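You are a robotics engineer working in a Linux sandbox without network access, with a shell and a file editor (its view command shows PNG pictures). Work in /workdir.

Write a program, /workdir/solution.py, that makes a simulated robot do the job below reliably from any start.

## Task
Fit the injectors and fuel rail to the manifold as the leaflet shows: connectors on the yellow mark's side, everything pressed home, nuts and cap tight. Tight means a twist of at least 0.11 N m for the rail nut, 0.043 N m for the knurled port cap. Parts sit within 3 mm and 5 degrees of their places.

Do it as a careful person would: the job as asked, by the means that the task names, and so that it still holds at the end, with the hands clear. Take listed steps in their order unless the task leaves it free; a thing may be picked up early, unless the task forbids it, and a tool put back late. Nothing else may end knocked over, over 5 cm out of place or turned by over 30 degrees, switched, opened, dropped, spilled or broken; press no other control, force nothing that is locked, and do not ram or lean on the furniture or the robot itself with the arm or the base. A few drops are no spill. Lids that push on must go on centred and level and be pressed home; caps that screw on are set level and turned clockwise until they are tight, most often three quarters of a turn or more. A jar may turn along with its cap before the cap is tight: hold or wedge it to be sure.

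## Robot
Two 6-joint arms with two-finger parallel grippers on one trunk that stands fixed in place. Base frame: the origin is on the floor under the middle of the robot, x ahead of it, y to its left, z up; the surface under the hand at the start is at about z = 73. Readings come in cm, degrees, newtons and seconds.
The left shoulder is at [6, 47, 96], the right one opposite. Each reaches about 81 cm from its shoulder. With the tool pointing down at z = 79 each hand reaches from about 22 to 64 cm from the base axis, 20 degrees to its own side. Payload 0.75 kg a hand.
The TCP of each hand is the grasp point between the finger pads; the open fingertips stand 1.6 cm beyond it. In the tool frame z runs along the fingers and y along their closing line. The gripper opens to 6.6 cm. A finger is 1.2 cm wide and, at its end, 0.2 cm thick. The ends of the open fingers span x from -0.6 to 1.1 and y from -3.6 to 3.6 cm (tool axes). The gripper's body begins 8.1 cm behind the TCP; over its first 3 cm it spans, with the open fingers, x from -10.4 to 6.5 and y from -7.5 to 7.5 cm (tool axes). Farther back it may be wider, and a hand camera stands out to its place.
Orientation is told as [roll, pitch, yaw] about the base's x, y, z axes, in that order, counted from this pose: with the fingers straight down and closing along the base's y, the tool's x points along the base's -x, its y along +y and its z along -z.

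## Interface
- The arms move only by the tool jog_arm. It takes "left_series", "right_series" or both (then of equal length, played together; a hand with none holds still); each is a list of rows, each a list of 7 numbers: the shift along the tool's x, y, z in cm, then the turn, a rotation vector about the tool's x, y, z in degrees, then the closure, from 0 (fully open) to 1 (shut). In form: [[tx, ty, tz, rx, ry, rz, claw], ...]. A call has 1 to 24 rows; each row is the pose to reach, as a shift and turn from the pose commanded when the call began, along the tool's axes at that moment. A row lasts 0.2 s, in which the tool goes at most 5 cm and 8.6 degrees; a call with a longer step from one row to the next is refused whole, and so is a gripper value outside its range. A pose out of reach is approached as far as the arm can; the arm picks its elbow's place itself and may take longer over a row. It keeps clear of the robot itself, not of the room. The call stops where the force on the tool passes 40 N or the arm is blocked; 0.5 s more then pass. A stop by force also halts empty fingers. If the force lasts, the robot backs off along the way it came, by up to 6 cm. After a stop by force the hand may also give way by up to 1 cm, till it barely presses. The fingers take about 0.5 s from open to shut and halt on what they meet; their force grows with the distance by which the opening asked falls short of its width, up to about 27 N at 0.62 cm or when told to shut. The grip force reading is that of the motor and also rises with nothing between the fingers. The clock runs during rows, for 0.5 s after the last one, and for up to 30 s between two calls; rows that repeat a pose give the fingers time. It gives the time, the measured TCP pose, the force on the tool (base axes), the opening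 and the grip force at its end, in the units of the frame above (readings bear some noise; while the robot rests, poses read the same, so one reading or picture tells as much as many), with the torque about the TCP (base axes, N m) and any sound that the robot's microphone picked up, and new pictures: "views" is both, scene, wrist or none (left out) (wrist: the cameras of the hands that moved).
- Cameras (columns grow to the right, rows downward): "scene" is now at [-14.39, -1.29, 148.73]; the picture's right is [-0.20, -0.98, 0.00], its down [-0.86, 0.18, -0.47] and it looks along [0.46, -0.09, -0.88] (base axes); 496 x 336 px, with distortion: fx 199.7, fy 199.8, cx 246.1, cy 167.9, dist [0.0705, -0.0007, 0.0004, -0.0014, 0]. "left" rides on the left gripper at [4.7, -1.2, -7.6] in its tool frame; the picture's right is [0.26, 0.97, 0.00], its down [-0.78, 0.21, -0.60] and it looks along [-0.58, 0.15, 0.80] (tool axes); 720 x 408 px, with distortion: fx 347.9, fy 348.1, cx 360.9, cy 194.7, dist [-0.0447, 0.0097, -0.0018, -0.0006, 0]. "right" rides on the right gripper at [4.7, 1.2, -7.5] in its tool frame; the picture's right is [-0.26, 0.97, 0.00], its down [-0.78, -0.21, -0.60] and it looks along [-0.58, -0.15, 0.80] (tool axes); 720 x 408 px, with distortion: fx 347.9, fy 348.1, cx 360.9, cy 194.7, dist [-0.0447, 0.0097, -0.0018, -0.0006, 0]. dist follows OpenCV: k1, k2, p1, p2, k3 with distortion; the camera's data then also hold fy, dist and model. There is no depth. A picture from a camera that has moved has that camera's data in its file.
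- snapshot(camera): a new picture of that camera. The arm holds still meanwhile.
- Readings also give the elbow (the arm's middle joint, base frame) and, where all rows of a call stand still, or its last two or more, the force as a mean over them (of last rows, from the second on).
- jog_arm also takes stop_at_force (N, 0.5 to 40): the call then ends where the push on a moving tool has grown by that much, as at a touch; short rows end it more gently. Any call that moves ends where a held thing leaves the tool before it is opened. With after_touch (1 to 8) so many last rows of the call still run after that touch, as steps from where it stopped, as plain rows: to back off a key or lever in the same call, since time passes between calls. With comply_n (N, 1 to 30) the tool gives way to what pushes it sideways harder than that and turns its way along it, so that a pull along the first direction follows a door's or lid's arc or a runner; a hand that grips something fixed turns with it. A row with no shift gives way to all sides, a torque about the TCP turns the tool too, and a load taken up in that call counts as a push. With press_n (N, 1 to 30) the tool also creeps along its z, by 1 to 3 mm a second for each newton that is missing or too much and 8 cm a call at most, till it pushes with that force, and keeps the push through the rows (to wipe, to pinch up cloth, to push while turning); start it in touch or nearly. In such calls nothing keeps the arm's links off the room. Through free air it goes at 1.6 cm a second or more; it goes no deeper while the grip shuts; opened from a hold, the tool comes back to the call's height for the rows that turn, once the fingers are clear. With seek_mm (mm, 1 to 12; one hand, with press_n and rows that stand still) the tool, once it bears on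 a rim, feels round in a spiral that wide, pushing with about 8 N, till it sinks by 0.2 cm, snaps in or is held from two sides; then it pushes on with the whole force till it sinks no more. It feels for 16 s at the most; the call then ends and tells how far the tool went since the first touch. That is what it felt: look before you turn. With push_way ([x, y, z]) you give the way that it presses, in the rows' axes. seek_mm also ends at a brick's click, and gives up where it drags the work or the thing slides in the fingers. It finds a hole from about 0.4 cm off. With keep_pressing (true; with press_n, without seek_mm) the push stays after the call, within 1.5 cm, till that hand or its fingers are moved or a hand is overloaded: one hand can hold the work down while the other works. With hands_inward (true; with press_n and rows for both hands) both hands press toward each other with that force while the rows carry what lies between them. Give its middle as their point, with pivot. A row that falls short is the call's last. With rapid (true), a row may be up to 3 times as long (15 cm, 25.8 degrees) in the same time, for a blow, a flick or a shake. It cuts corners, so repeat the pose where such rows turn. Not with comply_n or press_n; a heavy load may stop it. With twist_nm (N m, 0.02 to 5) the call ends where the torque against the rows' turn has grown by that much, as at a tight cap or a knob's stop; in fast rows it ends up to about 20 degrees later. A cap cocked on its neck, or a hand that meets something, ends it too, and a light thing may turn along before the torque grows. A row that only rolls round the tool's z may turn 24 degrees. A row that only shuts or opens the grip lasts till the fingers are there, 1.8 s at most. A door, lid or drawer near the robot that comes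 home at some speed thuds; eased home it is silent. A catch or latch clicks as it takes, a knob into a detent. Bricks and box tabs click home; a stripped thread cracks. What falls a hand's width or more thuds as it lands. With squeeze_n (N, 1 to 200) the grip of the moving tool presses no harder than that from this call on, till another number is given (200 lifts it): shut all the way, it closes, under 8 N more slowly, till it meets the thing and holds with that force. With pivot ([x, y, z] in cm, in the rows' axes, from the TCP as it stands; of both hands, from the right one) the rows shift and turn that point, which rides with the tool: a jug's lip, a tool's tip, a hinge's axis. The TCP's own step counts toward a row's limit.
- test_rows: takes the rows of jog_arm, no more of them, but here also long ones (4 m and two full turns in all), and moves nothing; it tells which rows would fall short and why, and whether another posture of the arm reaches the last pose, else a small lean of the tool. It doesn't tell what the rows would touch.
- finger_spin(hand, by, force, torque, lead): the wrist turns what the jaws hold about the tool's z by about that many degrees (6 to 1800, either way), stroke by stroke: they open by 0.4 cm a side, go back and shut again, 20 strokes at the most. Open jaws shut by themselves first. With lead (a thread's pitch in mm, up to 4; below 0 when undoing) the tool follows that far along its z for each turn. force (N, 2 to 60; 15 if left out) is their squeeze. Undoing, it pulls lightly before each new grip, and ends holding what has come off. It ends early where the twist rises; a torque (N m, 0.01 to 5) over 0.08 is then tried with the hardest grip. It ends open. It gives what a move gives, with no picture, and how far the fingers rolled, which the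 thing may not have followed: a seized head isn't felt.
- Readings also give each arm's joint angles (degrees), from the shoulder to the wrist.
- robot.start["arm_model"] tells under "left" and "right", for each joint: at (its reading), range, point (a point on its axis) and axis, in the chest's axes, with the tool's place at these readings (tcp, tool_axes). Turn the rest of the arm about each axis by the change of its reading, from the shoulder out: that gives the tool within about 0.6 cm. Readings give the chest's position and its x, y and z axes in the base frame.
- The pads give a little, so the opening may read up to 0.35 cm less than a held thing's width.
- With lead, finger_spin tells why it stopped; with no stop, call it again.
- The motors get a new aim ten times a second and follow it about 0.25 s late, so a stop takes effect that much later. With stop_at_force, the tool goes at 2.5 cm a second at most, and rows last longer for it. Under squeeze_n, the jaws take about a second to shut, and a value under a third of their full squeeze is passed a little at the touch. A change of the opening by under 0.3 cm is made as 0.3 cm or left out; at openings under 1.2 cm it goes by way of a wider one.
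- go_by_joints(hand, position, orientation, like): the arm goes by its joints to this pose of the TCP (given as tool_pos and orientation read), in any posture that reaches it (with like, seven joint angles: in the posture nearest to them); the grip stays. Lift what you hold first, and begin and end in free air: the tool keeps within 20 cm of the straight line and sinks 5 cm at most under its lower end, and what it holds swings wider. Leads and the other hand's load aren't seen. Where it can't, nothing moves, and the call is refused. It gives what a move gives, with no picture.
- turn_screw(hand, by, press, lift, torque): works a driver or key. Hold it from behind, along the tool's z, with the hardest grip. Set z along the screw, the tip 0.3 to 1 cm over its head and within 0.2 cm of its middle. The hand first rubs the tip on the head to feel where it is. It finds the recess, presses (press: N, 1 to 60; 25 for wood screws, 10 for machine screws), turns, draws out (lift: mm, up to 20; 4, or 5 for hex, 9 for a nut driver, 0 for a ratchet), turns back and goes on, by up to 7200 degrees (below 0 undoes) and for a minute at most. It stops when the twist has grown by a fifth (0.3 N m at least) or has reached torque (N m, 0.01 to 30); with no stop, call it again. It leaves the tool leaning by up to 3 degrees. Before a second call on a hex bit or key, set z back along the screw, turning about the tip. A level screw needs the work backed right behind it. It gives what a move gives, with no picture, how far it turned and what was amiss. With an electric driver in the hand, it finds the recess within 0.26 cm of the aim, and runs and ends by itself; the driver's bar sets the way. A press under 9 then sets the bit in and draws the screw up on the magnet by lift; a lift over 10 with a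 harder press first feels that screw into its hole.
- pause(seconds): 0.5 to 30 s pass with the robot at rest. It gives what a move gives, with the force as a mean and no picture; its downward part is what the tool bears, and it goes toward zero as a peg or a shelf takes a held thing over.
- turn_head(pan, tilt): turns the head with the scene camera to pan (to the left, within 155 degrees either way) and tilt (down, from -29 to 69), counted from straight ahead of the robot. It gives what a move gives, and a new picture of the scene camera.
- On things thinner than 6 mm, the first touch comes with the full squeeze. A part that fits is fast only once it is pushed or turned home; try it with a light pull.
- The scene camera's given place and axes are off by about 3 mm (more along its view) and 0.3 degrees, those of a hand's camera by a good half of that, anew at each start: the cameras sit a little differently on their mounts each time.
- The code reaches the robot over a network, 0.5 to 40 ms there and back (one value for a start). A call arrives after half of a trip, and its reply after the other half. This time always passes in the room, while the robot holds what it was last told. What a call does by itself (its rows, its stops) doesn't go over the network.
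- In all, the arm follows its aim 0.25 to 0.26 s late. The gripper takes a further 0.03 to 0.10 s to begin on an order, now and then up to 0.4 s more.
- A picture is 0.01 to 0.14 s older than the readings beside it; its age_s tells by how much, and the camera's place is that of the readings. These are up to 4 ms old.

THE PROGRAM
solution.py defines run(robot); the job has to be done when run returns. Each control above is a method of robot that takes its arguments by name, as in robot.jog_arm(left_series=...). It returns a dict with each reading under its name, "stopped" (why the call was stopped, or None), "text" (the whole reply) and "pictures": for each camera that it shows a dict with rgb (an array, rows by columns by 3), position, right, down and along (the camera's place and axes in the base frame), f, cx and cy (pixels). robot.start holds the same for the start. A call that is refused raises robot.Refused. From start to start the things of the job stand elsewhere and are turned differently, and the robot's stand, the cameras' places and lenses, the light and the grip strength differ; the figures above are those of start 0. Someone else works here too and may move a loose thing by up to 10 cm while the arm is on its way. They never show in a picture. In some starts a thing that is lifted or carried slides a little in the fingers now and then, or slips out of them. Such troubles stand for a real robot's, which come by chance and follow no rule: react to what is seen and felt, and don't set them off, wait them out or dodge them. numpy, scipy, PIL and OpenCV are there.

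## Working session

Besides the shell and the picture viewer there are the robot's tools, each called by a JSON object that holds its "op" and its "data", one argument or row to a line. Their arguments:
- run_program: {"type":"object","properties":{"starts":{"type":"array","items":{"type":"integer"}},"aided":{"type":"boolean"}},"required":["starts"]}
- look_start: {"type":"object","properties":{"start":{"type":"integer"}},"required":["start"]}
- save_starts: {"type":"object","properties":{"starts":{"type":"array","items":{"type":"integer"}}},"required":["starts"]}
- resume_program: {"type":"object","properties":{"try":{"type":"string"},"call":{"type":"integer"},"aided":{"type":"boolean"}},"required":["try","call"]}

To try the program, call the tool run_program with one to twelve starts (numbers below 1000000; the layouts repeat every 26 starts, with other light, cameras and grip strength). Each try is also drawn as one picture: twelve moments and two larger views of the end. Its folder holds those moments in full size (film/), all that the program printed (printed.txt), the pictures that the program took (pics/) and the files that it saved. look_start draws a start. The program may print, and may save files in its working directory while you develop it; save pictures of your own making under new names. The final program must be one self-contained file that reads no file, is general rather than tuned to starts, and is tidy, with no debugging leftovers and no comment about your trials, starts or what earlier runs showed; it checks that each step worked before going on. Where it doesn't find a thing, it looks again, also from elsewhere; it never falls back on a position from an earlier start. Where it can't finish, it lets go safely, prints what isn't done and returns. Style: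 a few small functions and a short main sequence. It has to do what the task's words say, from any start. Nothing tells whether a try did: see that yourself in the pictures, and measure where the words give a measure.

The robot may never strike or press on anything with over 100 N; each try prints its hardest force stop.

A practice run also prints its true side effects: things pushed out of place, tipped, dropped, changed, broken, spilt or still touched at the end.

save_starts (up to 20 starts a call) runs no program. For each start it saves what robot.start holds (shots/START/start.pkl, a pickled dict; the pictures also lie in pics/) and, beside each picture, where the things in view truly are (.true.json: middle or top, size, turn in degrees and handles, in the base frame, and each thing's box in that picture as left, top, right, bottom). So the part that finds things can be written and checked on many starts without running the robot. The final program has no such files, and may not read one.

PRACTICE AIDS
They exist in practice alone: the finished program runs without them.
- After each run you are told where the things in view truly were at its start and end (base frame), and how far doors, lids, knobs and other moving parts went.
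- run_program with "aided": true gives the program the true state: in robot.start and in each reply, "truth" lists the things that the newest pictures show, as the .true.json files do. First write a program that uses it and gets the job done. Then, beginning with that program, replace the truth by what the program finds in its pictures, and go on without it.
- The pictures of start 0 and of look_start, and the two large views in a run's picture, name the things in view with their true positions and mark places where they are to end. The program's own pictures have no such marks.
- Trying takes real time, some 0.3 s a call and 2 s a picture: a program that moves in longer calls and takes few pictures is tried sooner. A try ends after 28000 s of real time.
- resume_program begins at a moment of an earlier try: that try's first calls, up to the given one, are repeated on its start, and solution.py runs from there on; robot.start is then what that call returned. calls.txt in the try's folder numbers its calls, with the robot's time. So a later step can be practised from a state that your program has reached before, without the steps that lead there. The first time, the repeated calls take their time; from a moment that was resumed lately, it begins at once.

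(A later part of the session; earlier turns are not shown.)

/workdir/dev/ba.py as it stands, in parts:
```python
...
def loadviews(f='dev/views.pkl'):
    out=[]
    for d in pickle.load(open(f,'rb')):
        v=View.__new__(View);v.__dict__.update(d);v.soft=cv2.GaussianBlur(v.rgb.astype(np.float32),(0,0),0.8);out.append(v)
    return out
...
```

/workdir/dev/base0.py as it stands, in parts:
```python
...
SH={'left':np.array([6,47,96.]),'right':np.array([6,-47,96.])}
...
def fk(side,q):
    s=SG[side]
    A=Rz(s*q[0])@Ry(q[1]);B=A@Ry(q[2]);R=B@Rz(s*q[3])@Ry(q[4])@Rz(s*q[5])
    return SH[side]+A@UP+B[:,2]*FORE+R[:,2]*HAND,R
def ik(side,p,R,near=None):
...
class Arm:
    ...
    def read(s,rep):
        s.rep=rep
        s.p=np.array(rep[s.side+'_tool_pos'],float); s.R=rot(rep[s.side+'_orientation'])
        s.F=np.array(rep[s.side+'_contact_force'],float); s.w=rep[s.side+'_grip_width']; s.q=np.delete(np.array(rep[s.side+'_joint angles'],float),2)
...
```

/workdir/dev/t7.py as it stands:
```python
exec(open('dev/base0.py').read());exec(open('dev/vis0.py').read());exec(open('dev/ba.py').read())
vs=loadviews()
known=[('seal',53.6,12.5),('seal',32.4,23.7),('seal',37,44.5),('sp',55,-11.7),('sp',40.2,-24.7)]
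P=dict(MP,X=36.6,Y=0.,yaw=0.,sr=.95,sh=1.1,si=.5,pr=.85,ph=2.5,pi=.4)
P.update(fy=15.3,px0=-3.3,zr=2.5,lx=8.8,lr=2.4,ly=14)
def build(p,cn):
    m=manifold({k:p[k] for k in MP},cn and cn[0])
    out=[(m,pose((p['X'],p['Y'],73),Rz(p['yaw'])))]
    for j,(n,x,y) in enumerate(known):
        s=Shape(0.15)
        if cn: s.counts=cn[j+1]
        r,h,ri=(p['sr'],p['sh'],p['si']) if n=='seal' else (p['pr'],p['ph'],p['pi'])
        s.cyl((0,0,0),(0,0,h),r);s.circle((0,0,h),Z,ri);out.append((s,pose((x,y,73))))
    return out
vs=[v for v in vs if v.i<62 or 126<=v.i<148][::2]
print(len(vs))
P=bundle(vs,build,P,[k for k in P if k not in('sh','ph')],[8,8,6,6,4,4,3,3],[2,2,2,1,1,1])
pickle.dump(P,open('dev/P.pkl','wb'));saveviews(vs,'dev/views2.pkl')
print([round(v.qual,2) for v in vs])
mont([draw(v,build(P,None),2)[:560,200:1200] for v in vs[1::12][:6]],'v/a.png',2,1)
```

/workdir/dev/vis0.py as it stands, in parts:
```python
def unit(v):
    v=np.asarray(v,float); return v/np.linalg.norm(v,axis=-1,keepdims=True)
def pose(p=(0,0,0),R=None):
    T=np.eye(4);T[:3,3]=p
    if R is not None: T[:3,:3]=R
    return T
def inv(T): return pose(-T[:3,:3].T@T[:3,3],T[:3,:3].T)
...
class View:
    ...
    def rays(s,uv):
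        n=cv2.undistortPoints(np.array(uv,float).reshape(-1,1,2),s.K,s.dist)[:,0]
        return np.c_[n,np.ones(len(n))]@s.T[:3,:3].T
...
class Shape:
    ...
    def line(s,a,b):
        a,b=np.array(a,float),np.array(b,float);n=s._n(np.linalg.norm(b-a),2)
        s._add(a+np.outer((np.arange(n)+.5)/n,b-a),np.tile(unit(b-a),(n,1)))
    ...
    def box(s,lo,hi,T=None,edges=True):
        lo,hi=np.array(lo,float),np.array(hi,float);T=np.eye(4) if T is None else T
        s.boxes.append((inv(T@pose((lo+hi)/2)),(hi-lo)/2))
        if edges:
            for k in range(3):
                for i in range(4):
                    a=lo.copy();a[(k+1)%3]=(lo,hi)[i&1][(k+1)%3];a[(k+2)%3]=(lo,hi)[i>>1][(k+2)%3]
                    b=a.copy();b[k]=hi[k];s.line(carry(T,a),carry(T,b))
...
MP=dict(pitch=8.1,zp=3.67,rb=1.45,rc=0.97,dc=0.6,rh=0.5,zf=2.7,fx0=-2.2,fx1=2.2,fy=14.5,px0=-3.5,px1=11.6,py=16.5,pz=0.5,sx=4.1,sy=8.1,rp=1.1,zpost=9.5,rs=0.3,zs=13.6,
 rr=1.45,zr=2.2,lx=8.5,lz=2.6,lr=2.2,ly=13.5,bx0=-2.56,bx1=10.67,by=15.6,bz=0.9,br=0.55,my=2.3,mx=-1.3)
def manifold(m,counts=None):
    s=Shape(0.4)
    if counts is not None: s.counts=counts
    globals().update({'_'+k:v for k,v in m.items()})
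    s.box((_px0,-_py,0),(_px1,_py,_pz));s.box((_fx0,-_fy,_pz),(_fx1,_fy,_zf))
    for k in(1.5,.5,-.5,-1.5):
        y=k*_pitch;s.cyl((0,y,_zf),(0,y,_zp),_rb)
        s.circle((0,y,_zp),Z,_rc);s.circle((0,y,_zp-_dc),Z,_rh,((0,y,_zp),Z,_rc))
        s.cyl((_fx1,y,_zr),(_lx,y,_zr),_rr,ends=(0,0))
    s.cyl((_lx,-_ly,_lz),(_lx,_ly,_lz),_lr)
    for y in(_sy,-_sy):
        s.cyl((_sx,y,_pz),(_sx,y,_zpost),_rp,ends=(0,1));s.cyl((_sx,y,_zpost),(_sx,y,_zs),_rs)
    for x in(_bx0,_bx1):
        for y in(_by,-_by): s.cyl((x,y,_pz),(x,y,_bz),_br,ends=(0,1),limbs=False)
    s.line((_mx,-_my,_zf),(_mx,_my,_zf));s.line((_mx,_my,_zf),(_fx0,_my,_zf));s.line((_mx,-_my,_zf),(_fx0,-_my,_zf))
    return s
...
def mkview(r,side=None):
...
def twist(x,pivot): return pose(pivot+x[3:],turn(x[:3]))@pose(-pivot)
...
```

View /workdir/v/a.png

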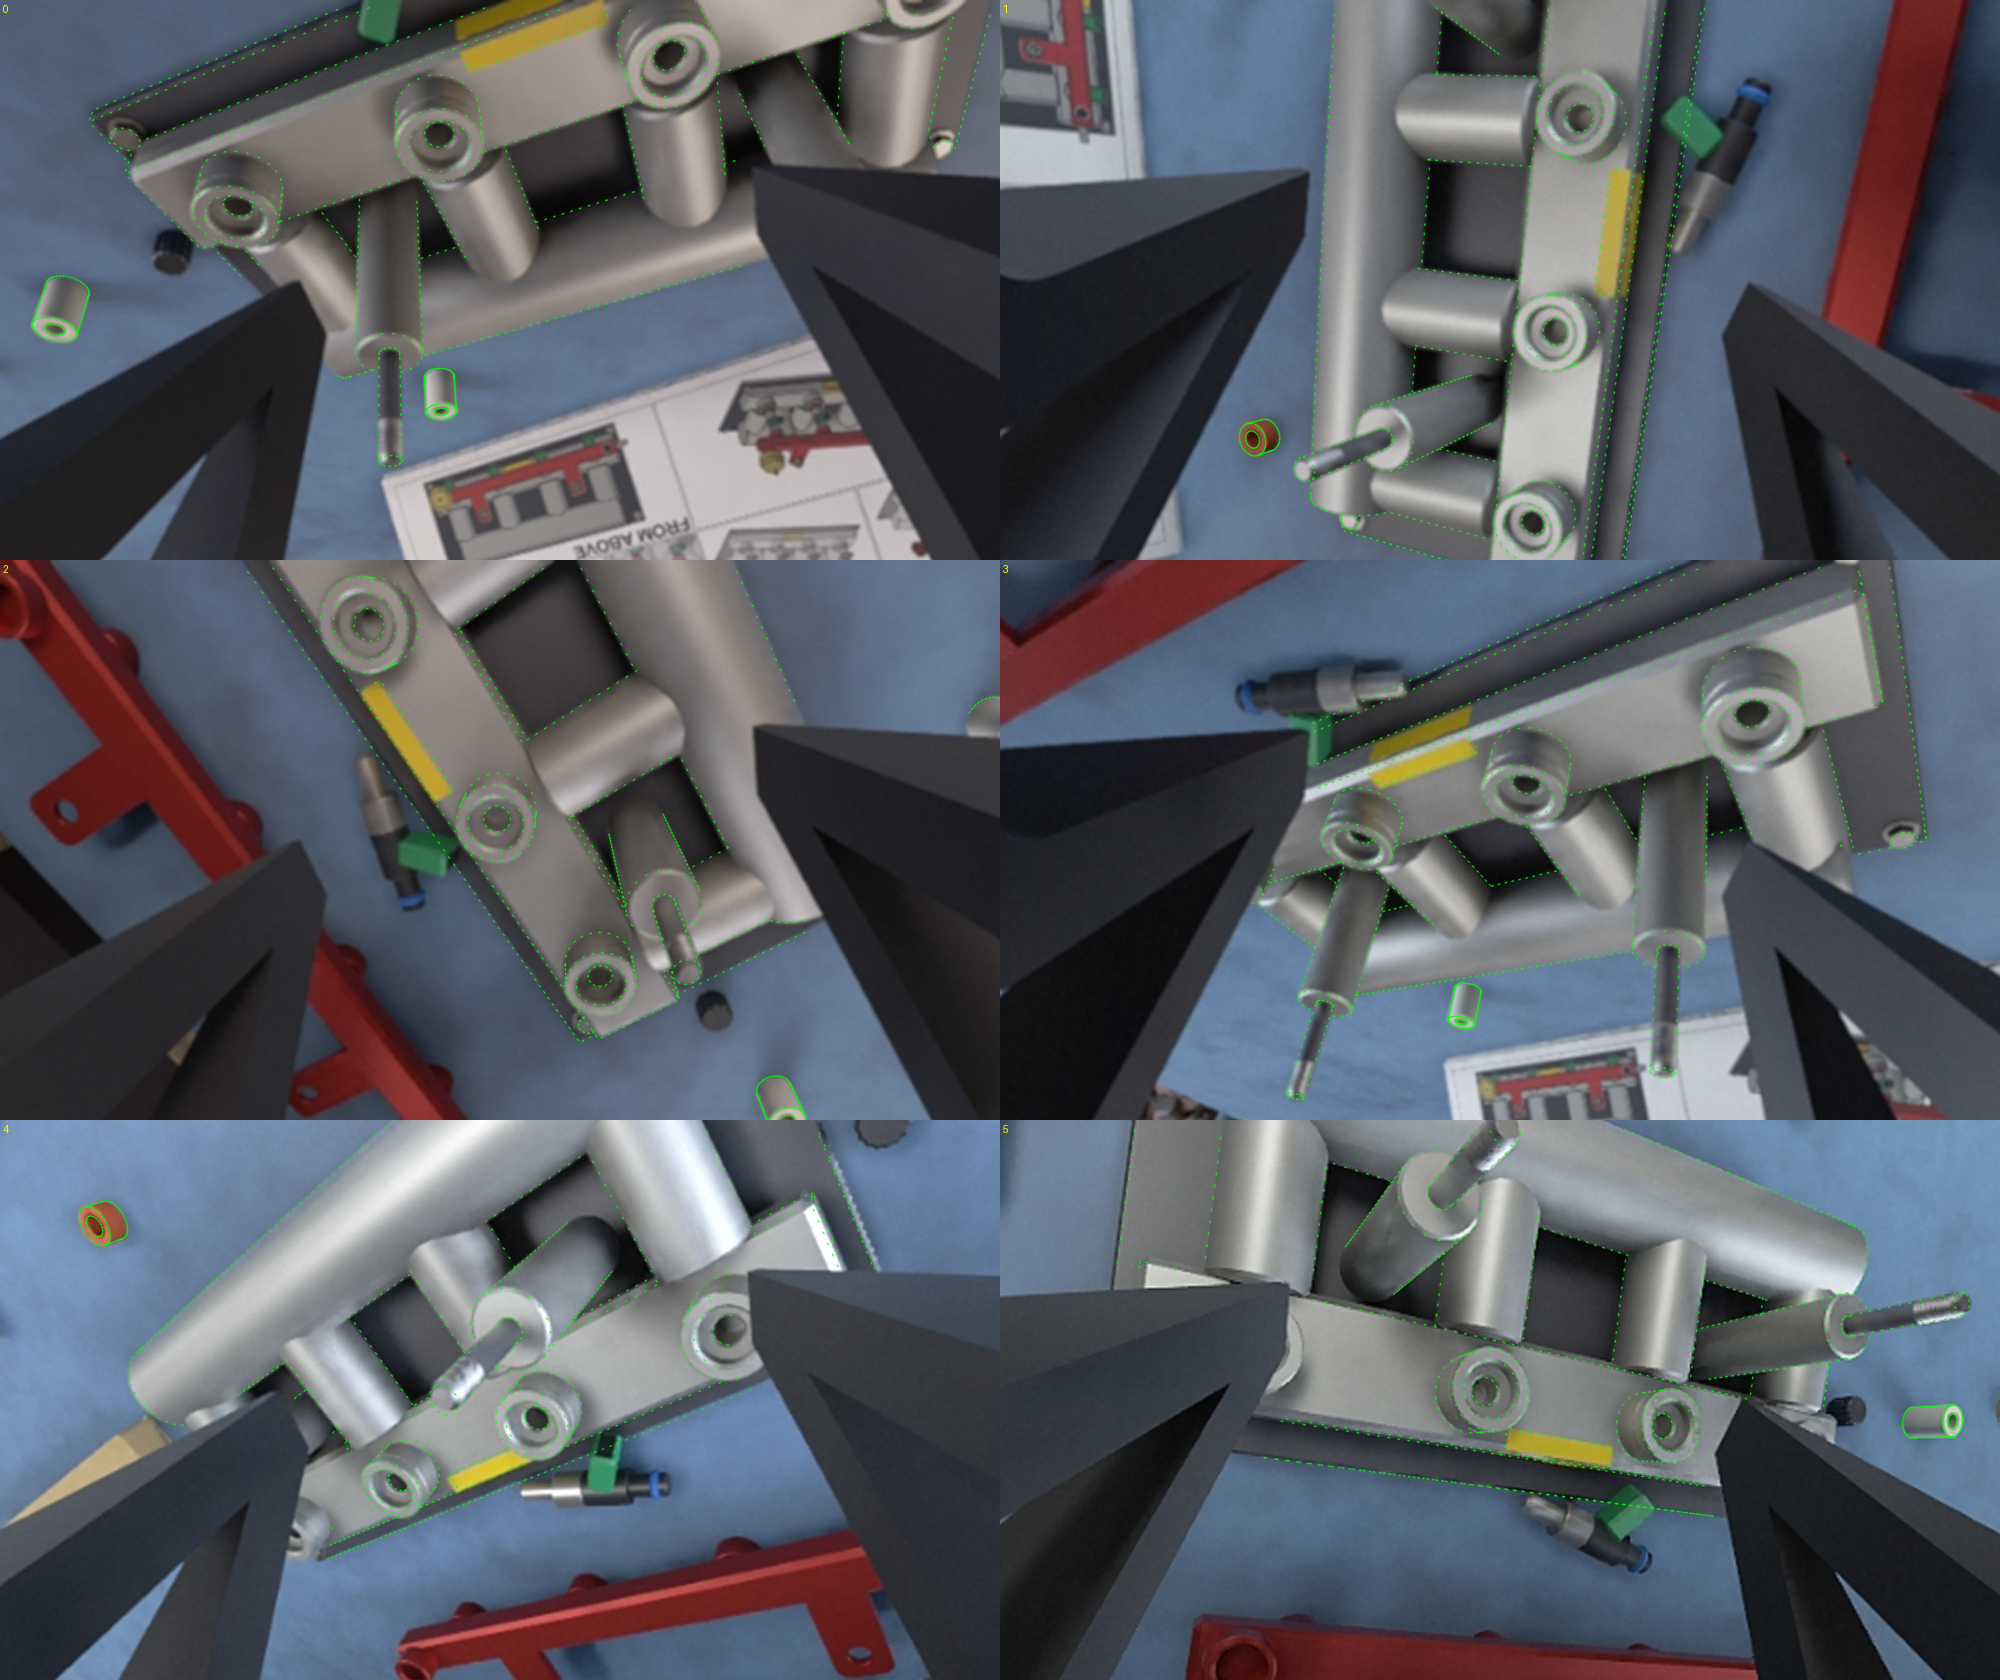

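```bash
cd /workdir; python3 - <<'E'
import re
s=open('dev/vis0.py').read()
s=s.replace("s.box((_px0,-_py,0),(_px1,_py,_pz));s.box((_fx0,-_fy,_pz),(_fx1,_fy,_zf))",
"""s.box((_px0,-_py,0),(_px1,_py,_pz));s.box((_fx0,-_fy,_pz),(_fx1,_fy,_zf-_ch));s.box((_fx0+_ch,-_fy+_ch,_pz),(_fx1-_ch,_fy-_ch,_zf))""")
s=s.replace("s.line((_mx,-_my,_zf),(_mx,_my,_zf));s.line((_mx,_my,_zf),(_fx0,_my,_zf));s.line((_mx,-_my,_zf),(_fx0,-_my,_zf))","s.box((_mx0,-_my,_zf-.02),(_mx,_my,_zf+.02))")
s=s.replace("my=2.3,mx=-1.3)","my=2.3,mx=-1.3,mx0=-1.9,ch=0.3)")
open('dev/vis0.py','w').write(s)
s=open('dev/t7.py').read()
s=s.replace("vs=loadviews()","vs=loadviews()")
s=s.replace("P.update(fy=15.3,px0=-3.3,zr=2.5,lx=8.8,lr=2.4,ly=14)","P.update(pickle.load(open('dev/P.pkl','rb')));P.update(fx0=-2.25,fx1=2.25,fy=15.65)")
s=s.replace("vs=[v for v in vs if v.i<62 or 126<=v.i<148][::2]","")
s=s.replace("[8,8,6,6,4,4,3,3]","[8,6,4,3,3,2,2,2]").replace("print([round(v.qual,2) for v in vs])","print(np.array([v.qual for v in vs]))").replace("dev/P.pkl','wb'","dev/P2.pkl','wb'")
open('dev/t7.py','w').write(s)
E
time python3 dev/t7.py | tail -12
cat > dev/t8.py <<'E'
exec(open('dev/base0.py').read());exec(open('dev/vis0.py').read());exec(open('dev/ba.py').read())
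from scipy.optimize import least_squares
vs=[v for v in loadviews('dev/views2.pkl') if v.qual>0.45]
def fkT(side,q): p,R=fk(side,q);return pose(p,R)
def err(A,B): return np.r_[Rot.from_matrix(A[:3,:3]@B[:3,:3].T).as_rotvec(degrees=True),A[:3,3]-B[:3,3]]
for runs in (['005_start17','006_start17'],['006_start43']):
  for side in ['right','left']:
    V=[v for v in vs if v.run in runs and v.side==side]
    for v in V: v.true=v.T@inv(v.read)@v.tool; v.qq=ik(side,v.tool[:3,3],v.tool[:3,:3],v.q)
    def res(x,v):
        T=twist(np.r_[x[12:15],x[15:18]],SH[side])@fkT(side,v.qq+x[:6])@twist(x[6:12],np.zeros(3))
        return err(v.true,T)
    for name,sig in (('joints',[5]*6+[.001]*12),('joints+tool',[5]*6+[3,3,3,1,1,1]+[.001]*6),('all',[5]*6+[3,3,3,1,1,1]*2)):
        f=lambda x:np.r_[np.concatenate([res(x,v)*[3,3,3,10,10,10] for v in V]),x/sig]
        s=least_squares(f,np.zeros(18),loss='soft_l1')
        R=np.array([res(s.x,v) for v in V])
        print(runs,side,len(V),name,s.x,'rms',np.median(np.abs(R),0)*1.5)
E
python3 dev/t8.py
```

```text
4 0.703 
3 0.645 
3 0.646 
2 0.648 {'pitch': 8.02, 'zp': 4.34, 'rb': 1.46, 'rc': 1.02, 'dc': 0.65, 'rh': 0.51, 'zf': 2.45, 'fx0': -2.04, 'fx1': 2.19, 'fy': 15.55, 'px0': -3.4, 'px1': 11.38, 'py': 16.33, 'pz': 0.8, 'sx': 4.21, 'sy': 8.02, 'rp': 1.2, 'zpost': 8.97, 'rs': 0.38, 'zs': 13.24, 'rr': 1.7, 'zr': 2.33, 'lx': 9.21, 'lz': 2.67, 'lr': 2.2, 'ly': 13.4, 'bx0': -2.42, 'bx1': 10.75, 'by': 15.54, 'bz': 0.99, 'br': 0.49, 'my': 2.42, 'mx': -1.08, 'mx0': -1.89, 'ch': 0.02, 'X': 36.55, 'Y': -0.01, 'yaw': -0.01, 'sr': 0.9, 'si': 0.48, 'pr': 0.9, 'pi': 0.39}
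2 0.648 {'pitch': 8.02, 'zp': 4.34, 'rb': 1.47, 'rc': 1.02, 'dc': 0.65, 'rh': 0.51, 'zf': 2.49, 'fx0': -2.04, 'fx1': 2.17, 'fy': 15.53, 'px0': -3.4, 'px1': 11.37, 'py': 16.32, 'pz': 0.8, 'sx': 4.21, 'sy': 8.02, 'rp': 1.2, 'zpost': 8.97, 'rs': 0.38, 'zs': 13.23, 'rr': 1.7, 'zr': 2.33, 'lx': 9.21, 'lz': 2.67, 'lr': 2.2, 'ly': 13.41, 'bx0': -2.42, 'bx1': 10.75, 'by': 15.54, 'bz': 0.98, 'br': 0.49, 'my': 2.42, 'mx': -1.09, 'mx0': -1.9, 'ch': 0.02, 'X': 36.54, 'Y': -0.01, 'yaw': -0.01, 'sr': 0.9, 'si': 0.48, 'pr': 0.9, 'pi': 0.39}
2 0.649 {'pitch': 8.02, 'zp': 4.34, 'rb': 1.47, 'rc': 1.03, 'dc': 0.65, 'rh': 0.51, 'zf': 2.52, 'fx0': -2.04, 'fx1': 2.16, 'fy': 15.5, 'px0': -3.4, 'px1': 11.38, 'py': 16.32, 'pz': 0.8, 'sx': 4.21, 'sy': 8.02, 'rp': 1.2, 'zpost': 8.97, 'rs': 0.38, 'zs': 13.23, 'rr': 1.7, 'zr': 2.34, 'lx': 9.21, 'lz': 2.68, 'lr': 2.19, 'ly': 13.4, 'bx0': -2.42, 'bx1': 10.76, 'by': 15.54, 'bz': 0.99, 'br': 0.49, 'my': 2.42, 'mx': -1.09, 'mx0': -1.91, 'ch': 0.02, 'X': 36.54, 'Y': -0.01, 'yaw': -0.01, 'sr': 0.9, 'si': 0.48, 'pr': 0.9, 'pi': 0.39}
[0.66 0.69 0.65 0.65 0.64 0.69 0.66 0.73 0.72 0.68 0.67 0.65 0.61 0.63 0.71 0.62 0.72 0.71 0.64 0.71 0.69 0.66 0.62 0.64 0.62 0.65 0.69 0.66 0.63 0.71 0.68
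 0.7  0.58 0.63 0.64 0.68 0.67 0.62 0.66 0.57 0.7  0.69 0.67 0.58 0.58 0.6  0.63 0.64 0.71 0.67 0.65 0.69 0.6  0.65 0.61 0.59 0.69 0.6  0.69 0.56 0.64 0.7
 0.68 0.55 0.58 0.66 0.69 0.65 0.64 0.7  0.68 0.6  0.6  0.52 0.6  0.63 0.7  0.7  0.66 0.6  0.69 0.57 0.61 0.62 0.63 0.65 0.65 0.66 0.62 0.64 0.68 0.6  0.39
 0.58 0.63 0.71 0.6  0.35 0.5  0.73 0.71 0.69 0.48 0.61 0.65 0.64 0.68 0.75 0.71 0.68 0.72 0.62 0.68 0.65 0.62 0.71 0.63 0.71 0.61 0.67 0.73 0.68 0.56 0.41
 0.69 0.72 0.67 0.66 0.74 0.72 0.65 0.64 0.6  0.69 0.68 0.74 0.74 0.72 0.67 0.74 0.62 0.67 0.67 0.68 0.71 0.7  0.7  0.67 0.69 0.74 0.66 0.43 0.55 0.66 0.76
 0.63 0.62 0.64]
['005_start17', '006_start17'] right 49 joints [-1.99 -0.63  0.23  4.37  1.18  0.13  0.   -0.    0.   -0.   -0.   -0.    0.    0.   -0.    0.   -0.   -0.  ] rms [0.25 0.49 0.19 0.2  0.2  0.06]
['005_start17', '006_start17'] right 49 joints+tool [-2.03 -0.46  0.07  4.47  1.16  0.05  0.01 -0.21  0.02  0.   -0.19 -0.07  0.    0.   -0.    0.   -0.   -0.  ] rms [0.26 0.41 0.25 0.09 0.05 0.07]
['005_start17', '006_start17'] right 49 all [-0.93 -0.11 -0.14  4.04  1.43  0.67  0.06 -0.26  0.24  0.01 -0.14 -0.22  0.55  0.21 -0.33  0.5  -0.32 -0.26] rms [0.08 0.16 0.1  0.05 0.04 0.05]
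['005_start17', '006_start17'] left 48 joints [ 1.1  -1.91  2.08  0.73 -4.6   2.71  0.   -0.   -0.    0.   -0.   -0.    0.   -0.   -0.   -0.    0.    0.  ] rms [0.4  0.33 0.17 0.22 0.34 0.1 ]
['005_start17', '006_start17'] left 48 joints+tool [ 1.02 -1.45  2.    0.76 -4.86  1.96  0.14 -0.26 -0.67  0.13 -0.19 -0.35  0.   -0.   -0.   -0.    0.   -0.  ] rms [0.24 0.36 0.13 0.08 0.26 0.09]
['005_start17', '006_start17'] left 48 all [-0.26 -0.38  0.04  0.77 -4.43  0.88 -0.02 -0.22 -0.31  0.07 -0.11 -0.43 -0.    0.37  0.09 -1.42  0.02 -0.09] rms [0.14 0.16 0.1  0.05 0.04 0.06]
['006_start43'] right 28 joints [-2.19 -0.15 -0.12  4.61  1.22  0.04 -0.   -0.    0.   -0.   -0.    0.    0.    0.   -0.    0.   -0.   -0.  ] rms [0.49 0.38 0.28 0.24 0.32 0.09]
['006_start43'] right 28 joints+tool [-2.07 -0.4   0.02  4.66  1.16  0.1   0.07 -0.16  0.04 -0.3  -0.07  0.15  0.    0.   -0.    0.   -0.   -0.  ] rms [0.3  0.38 0.3  0.08 0.06 0.08]
['006_start43'] right 28 all [-0.89  0.25 -0.41  4.14  1.5   0.83  0.16 -0.18  0.3  -0.29 -0.   -0.04  0.76  0.1  -0.32  0.49 -0.43 -0.35] rms [0.17 0.18 0.11 0.04 0.05 0.04]
['006_start43'] left 29 joints [ 1.1  -1.56  1.98  0.65 -4.75  2.6  -0.   -0.   -0.   -0.   -0.   -0.    0.   -0.   -0.   -0.    0.    0.  ] rms [0.34 0.24 0.15 0.08 0.25 0.1 ]
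['006_start43'] left 29 joints+tool [ 1.07 -1.27  1.87  0.7  -4.86  1.9  -0.07 -0.13 -0.65 -0.   -0.02 -0.19  0.   -0.   -0.   -0.    0.   -0.  ] rms [0.24 0.34 0.13 0.08 0.24 0.08]
['006_start43'] left 29 all [-0.22 -0.55  0.17  0.69 -4.49  0.82 -0.15 -0.17 -0.29 -0.07  0.11 -0.15  0.15  0.57  0.08 -1.38 -0.01  0.07] rms [0.17 0.14 0.12 0.04 0.06 0.06]
real	1m15.290s
user	1m18.222s
sys	0m0.772s
```

```bash
cd /workdir; cat > dev/t9.py <<'E'
exec(open('dev/base0.py').read());exec(open('dev/vis0.py').read());exec(open('dev/ba.py').read())
log=pickle.load(open('runs/006_start43/log.pkl','rb'))
def tv(i):
    v=mkview(log[i]);v.T=inv(v.tool)@v.T;v.tool=np.eye(4);return v
def onplane(v,uv,y):
    r=v.rays(np.array(uv)/0.9);return v.T[:3,3]+r*((y-v.T[1,3])/r[:,1])[:,None]
v=tv(63);print(onplane(v,[(253,113),(265,139),(234,366),(130,213),(50,216),(0,285),(243,163),(147,272),(51,315)],-v.width/2))
print(onplane(v,[(384,79),(387,113),(491,366),(476,137),(522,116),(602,240)],v.width/2))
v=tv(69);print(onplane(v,np.array([(1512,490),(1525,515),(1481,733),(1374,596)])-[1296,367],-v.width/2))
print(onplane(v,np.array([(1724,435),(1724,465),(1865,733),(1874,480)])-[1296,367],v.width/2))
v=tv(66);print(onplane(v,np.array([(295,469),(304,496),(291,733),(205,563),(160,563),(105,640)])-[0,367],-v.width/2))
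# outer ridge: triangulate across openings (finger frame)
def tri(obs,sg):
    A=[];b=[]
    for i,uv in obs:
        v=tv(i);r=unit(v.rays(np.array([uv])/0.9)[0]);o=v.T[:3,3]-[0,sg*v.width/2,0]
        M=np.eye(3)-np.outer(r,r);A.append(M);b.append(M@o)
    return np.linalg.lstsq(np.vstack(A),np.concatenate(b),rcond=None)[0]
print('tipA',tri([(63,(253,113)),(69,(216,123)),(66,(295,102)),(68,(315,96))],-1))
print('tipB',tri([(63,(265,139)),(69,(229,148)),(66,(304,129))],-1))
print('hump outer',tri([(66,(575,96)),(68,(489,114)),(65,(617,87))],1))
print('hump inner',tri([(63,(522,116)),(64,(444,132)),(65,(413,139)),(66,(377,146))],1))
E
python3 dev/t9.py
```

```text
[[ 1.16 -2.    1.44]
 [ 0.17 -2.    1.51]
 [-0.96 -2.   -5.01]
 [ 2.59 -2.   -4.48]
 [ 3.3  -2.   -5.25]
 [ 3.19 -2.   -5.99]
 [ 0.78 -1.99 -0.75]
 [ 1.87 -2.   -4.91]
 [ 2.65 -2.   -5.96]]
[[ 1.61  2.    0.4 ]
 [ 0.27  2.    1.12]
 [ 1.1   2.   -6.19]
 [ 3.39  2.   -5.58]
 [ 3.83  2.   -6.13]
 [ 3.64  2.   -6.75]]
[[ 1.12 -3.3   1.51]
 [ 0.15 -3.3   1.52]
 [-1.27 -3.3  -4.78]
 [ 2.3  -3.3  -4.21]]
[[ 1.29  3.31  1.22]
 [ 0.27  3.31  1.49]
 [-0.52  3.31 -5.74]
 [ 2.82  3.31 -4.73]]
[[ 1.13 -0.65  1.55]
 [ 0.19 -0.65  1.52]
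 [-0.38 -0.65 -5.35]
 [ 2.82 -0.65 -4.79]
 [ 3.32 -0.65 -5.35]
 [ 3.35 -0.64 -6.2 ]]
tipA [1.16 0.01 1.48]
tipB [ 0.16 -0.    1.53]
hump outer [ 3.26  2.28 -5.13]
hump inner [ 3.03  0.69 -4.87]
```

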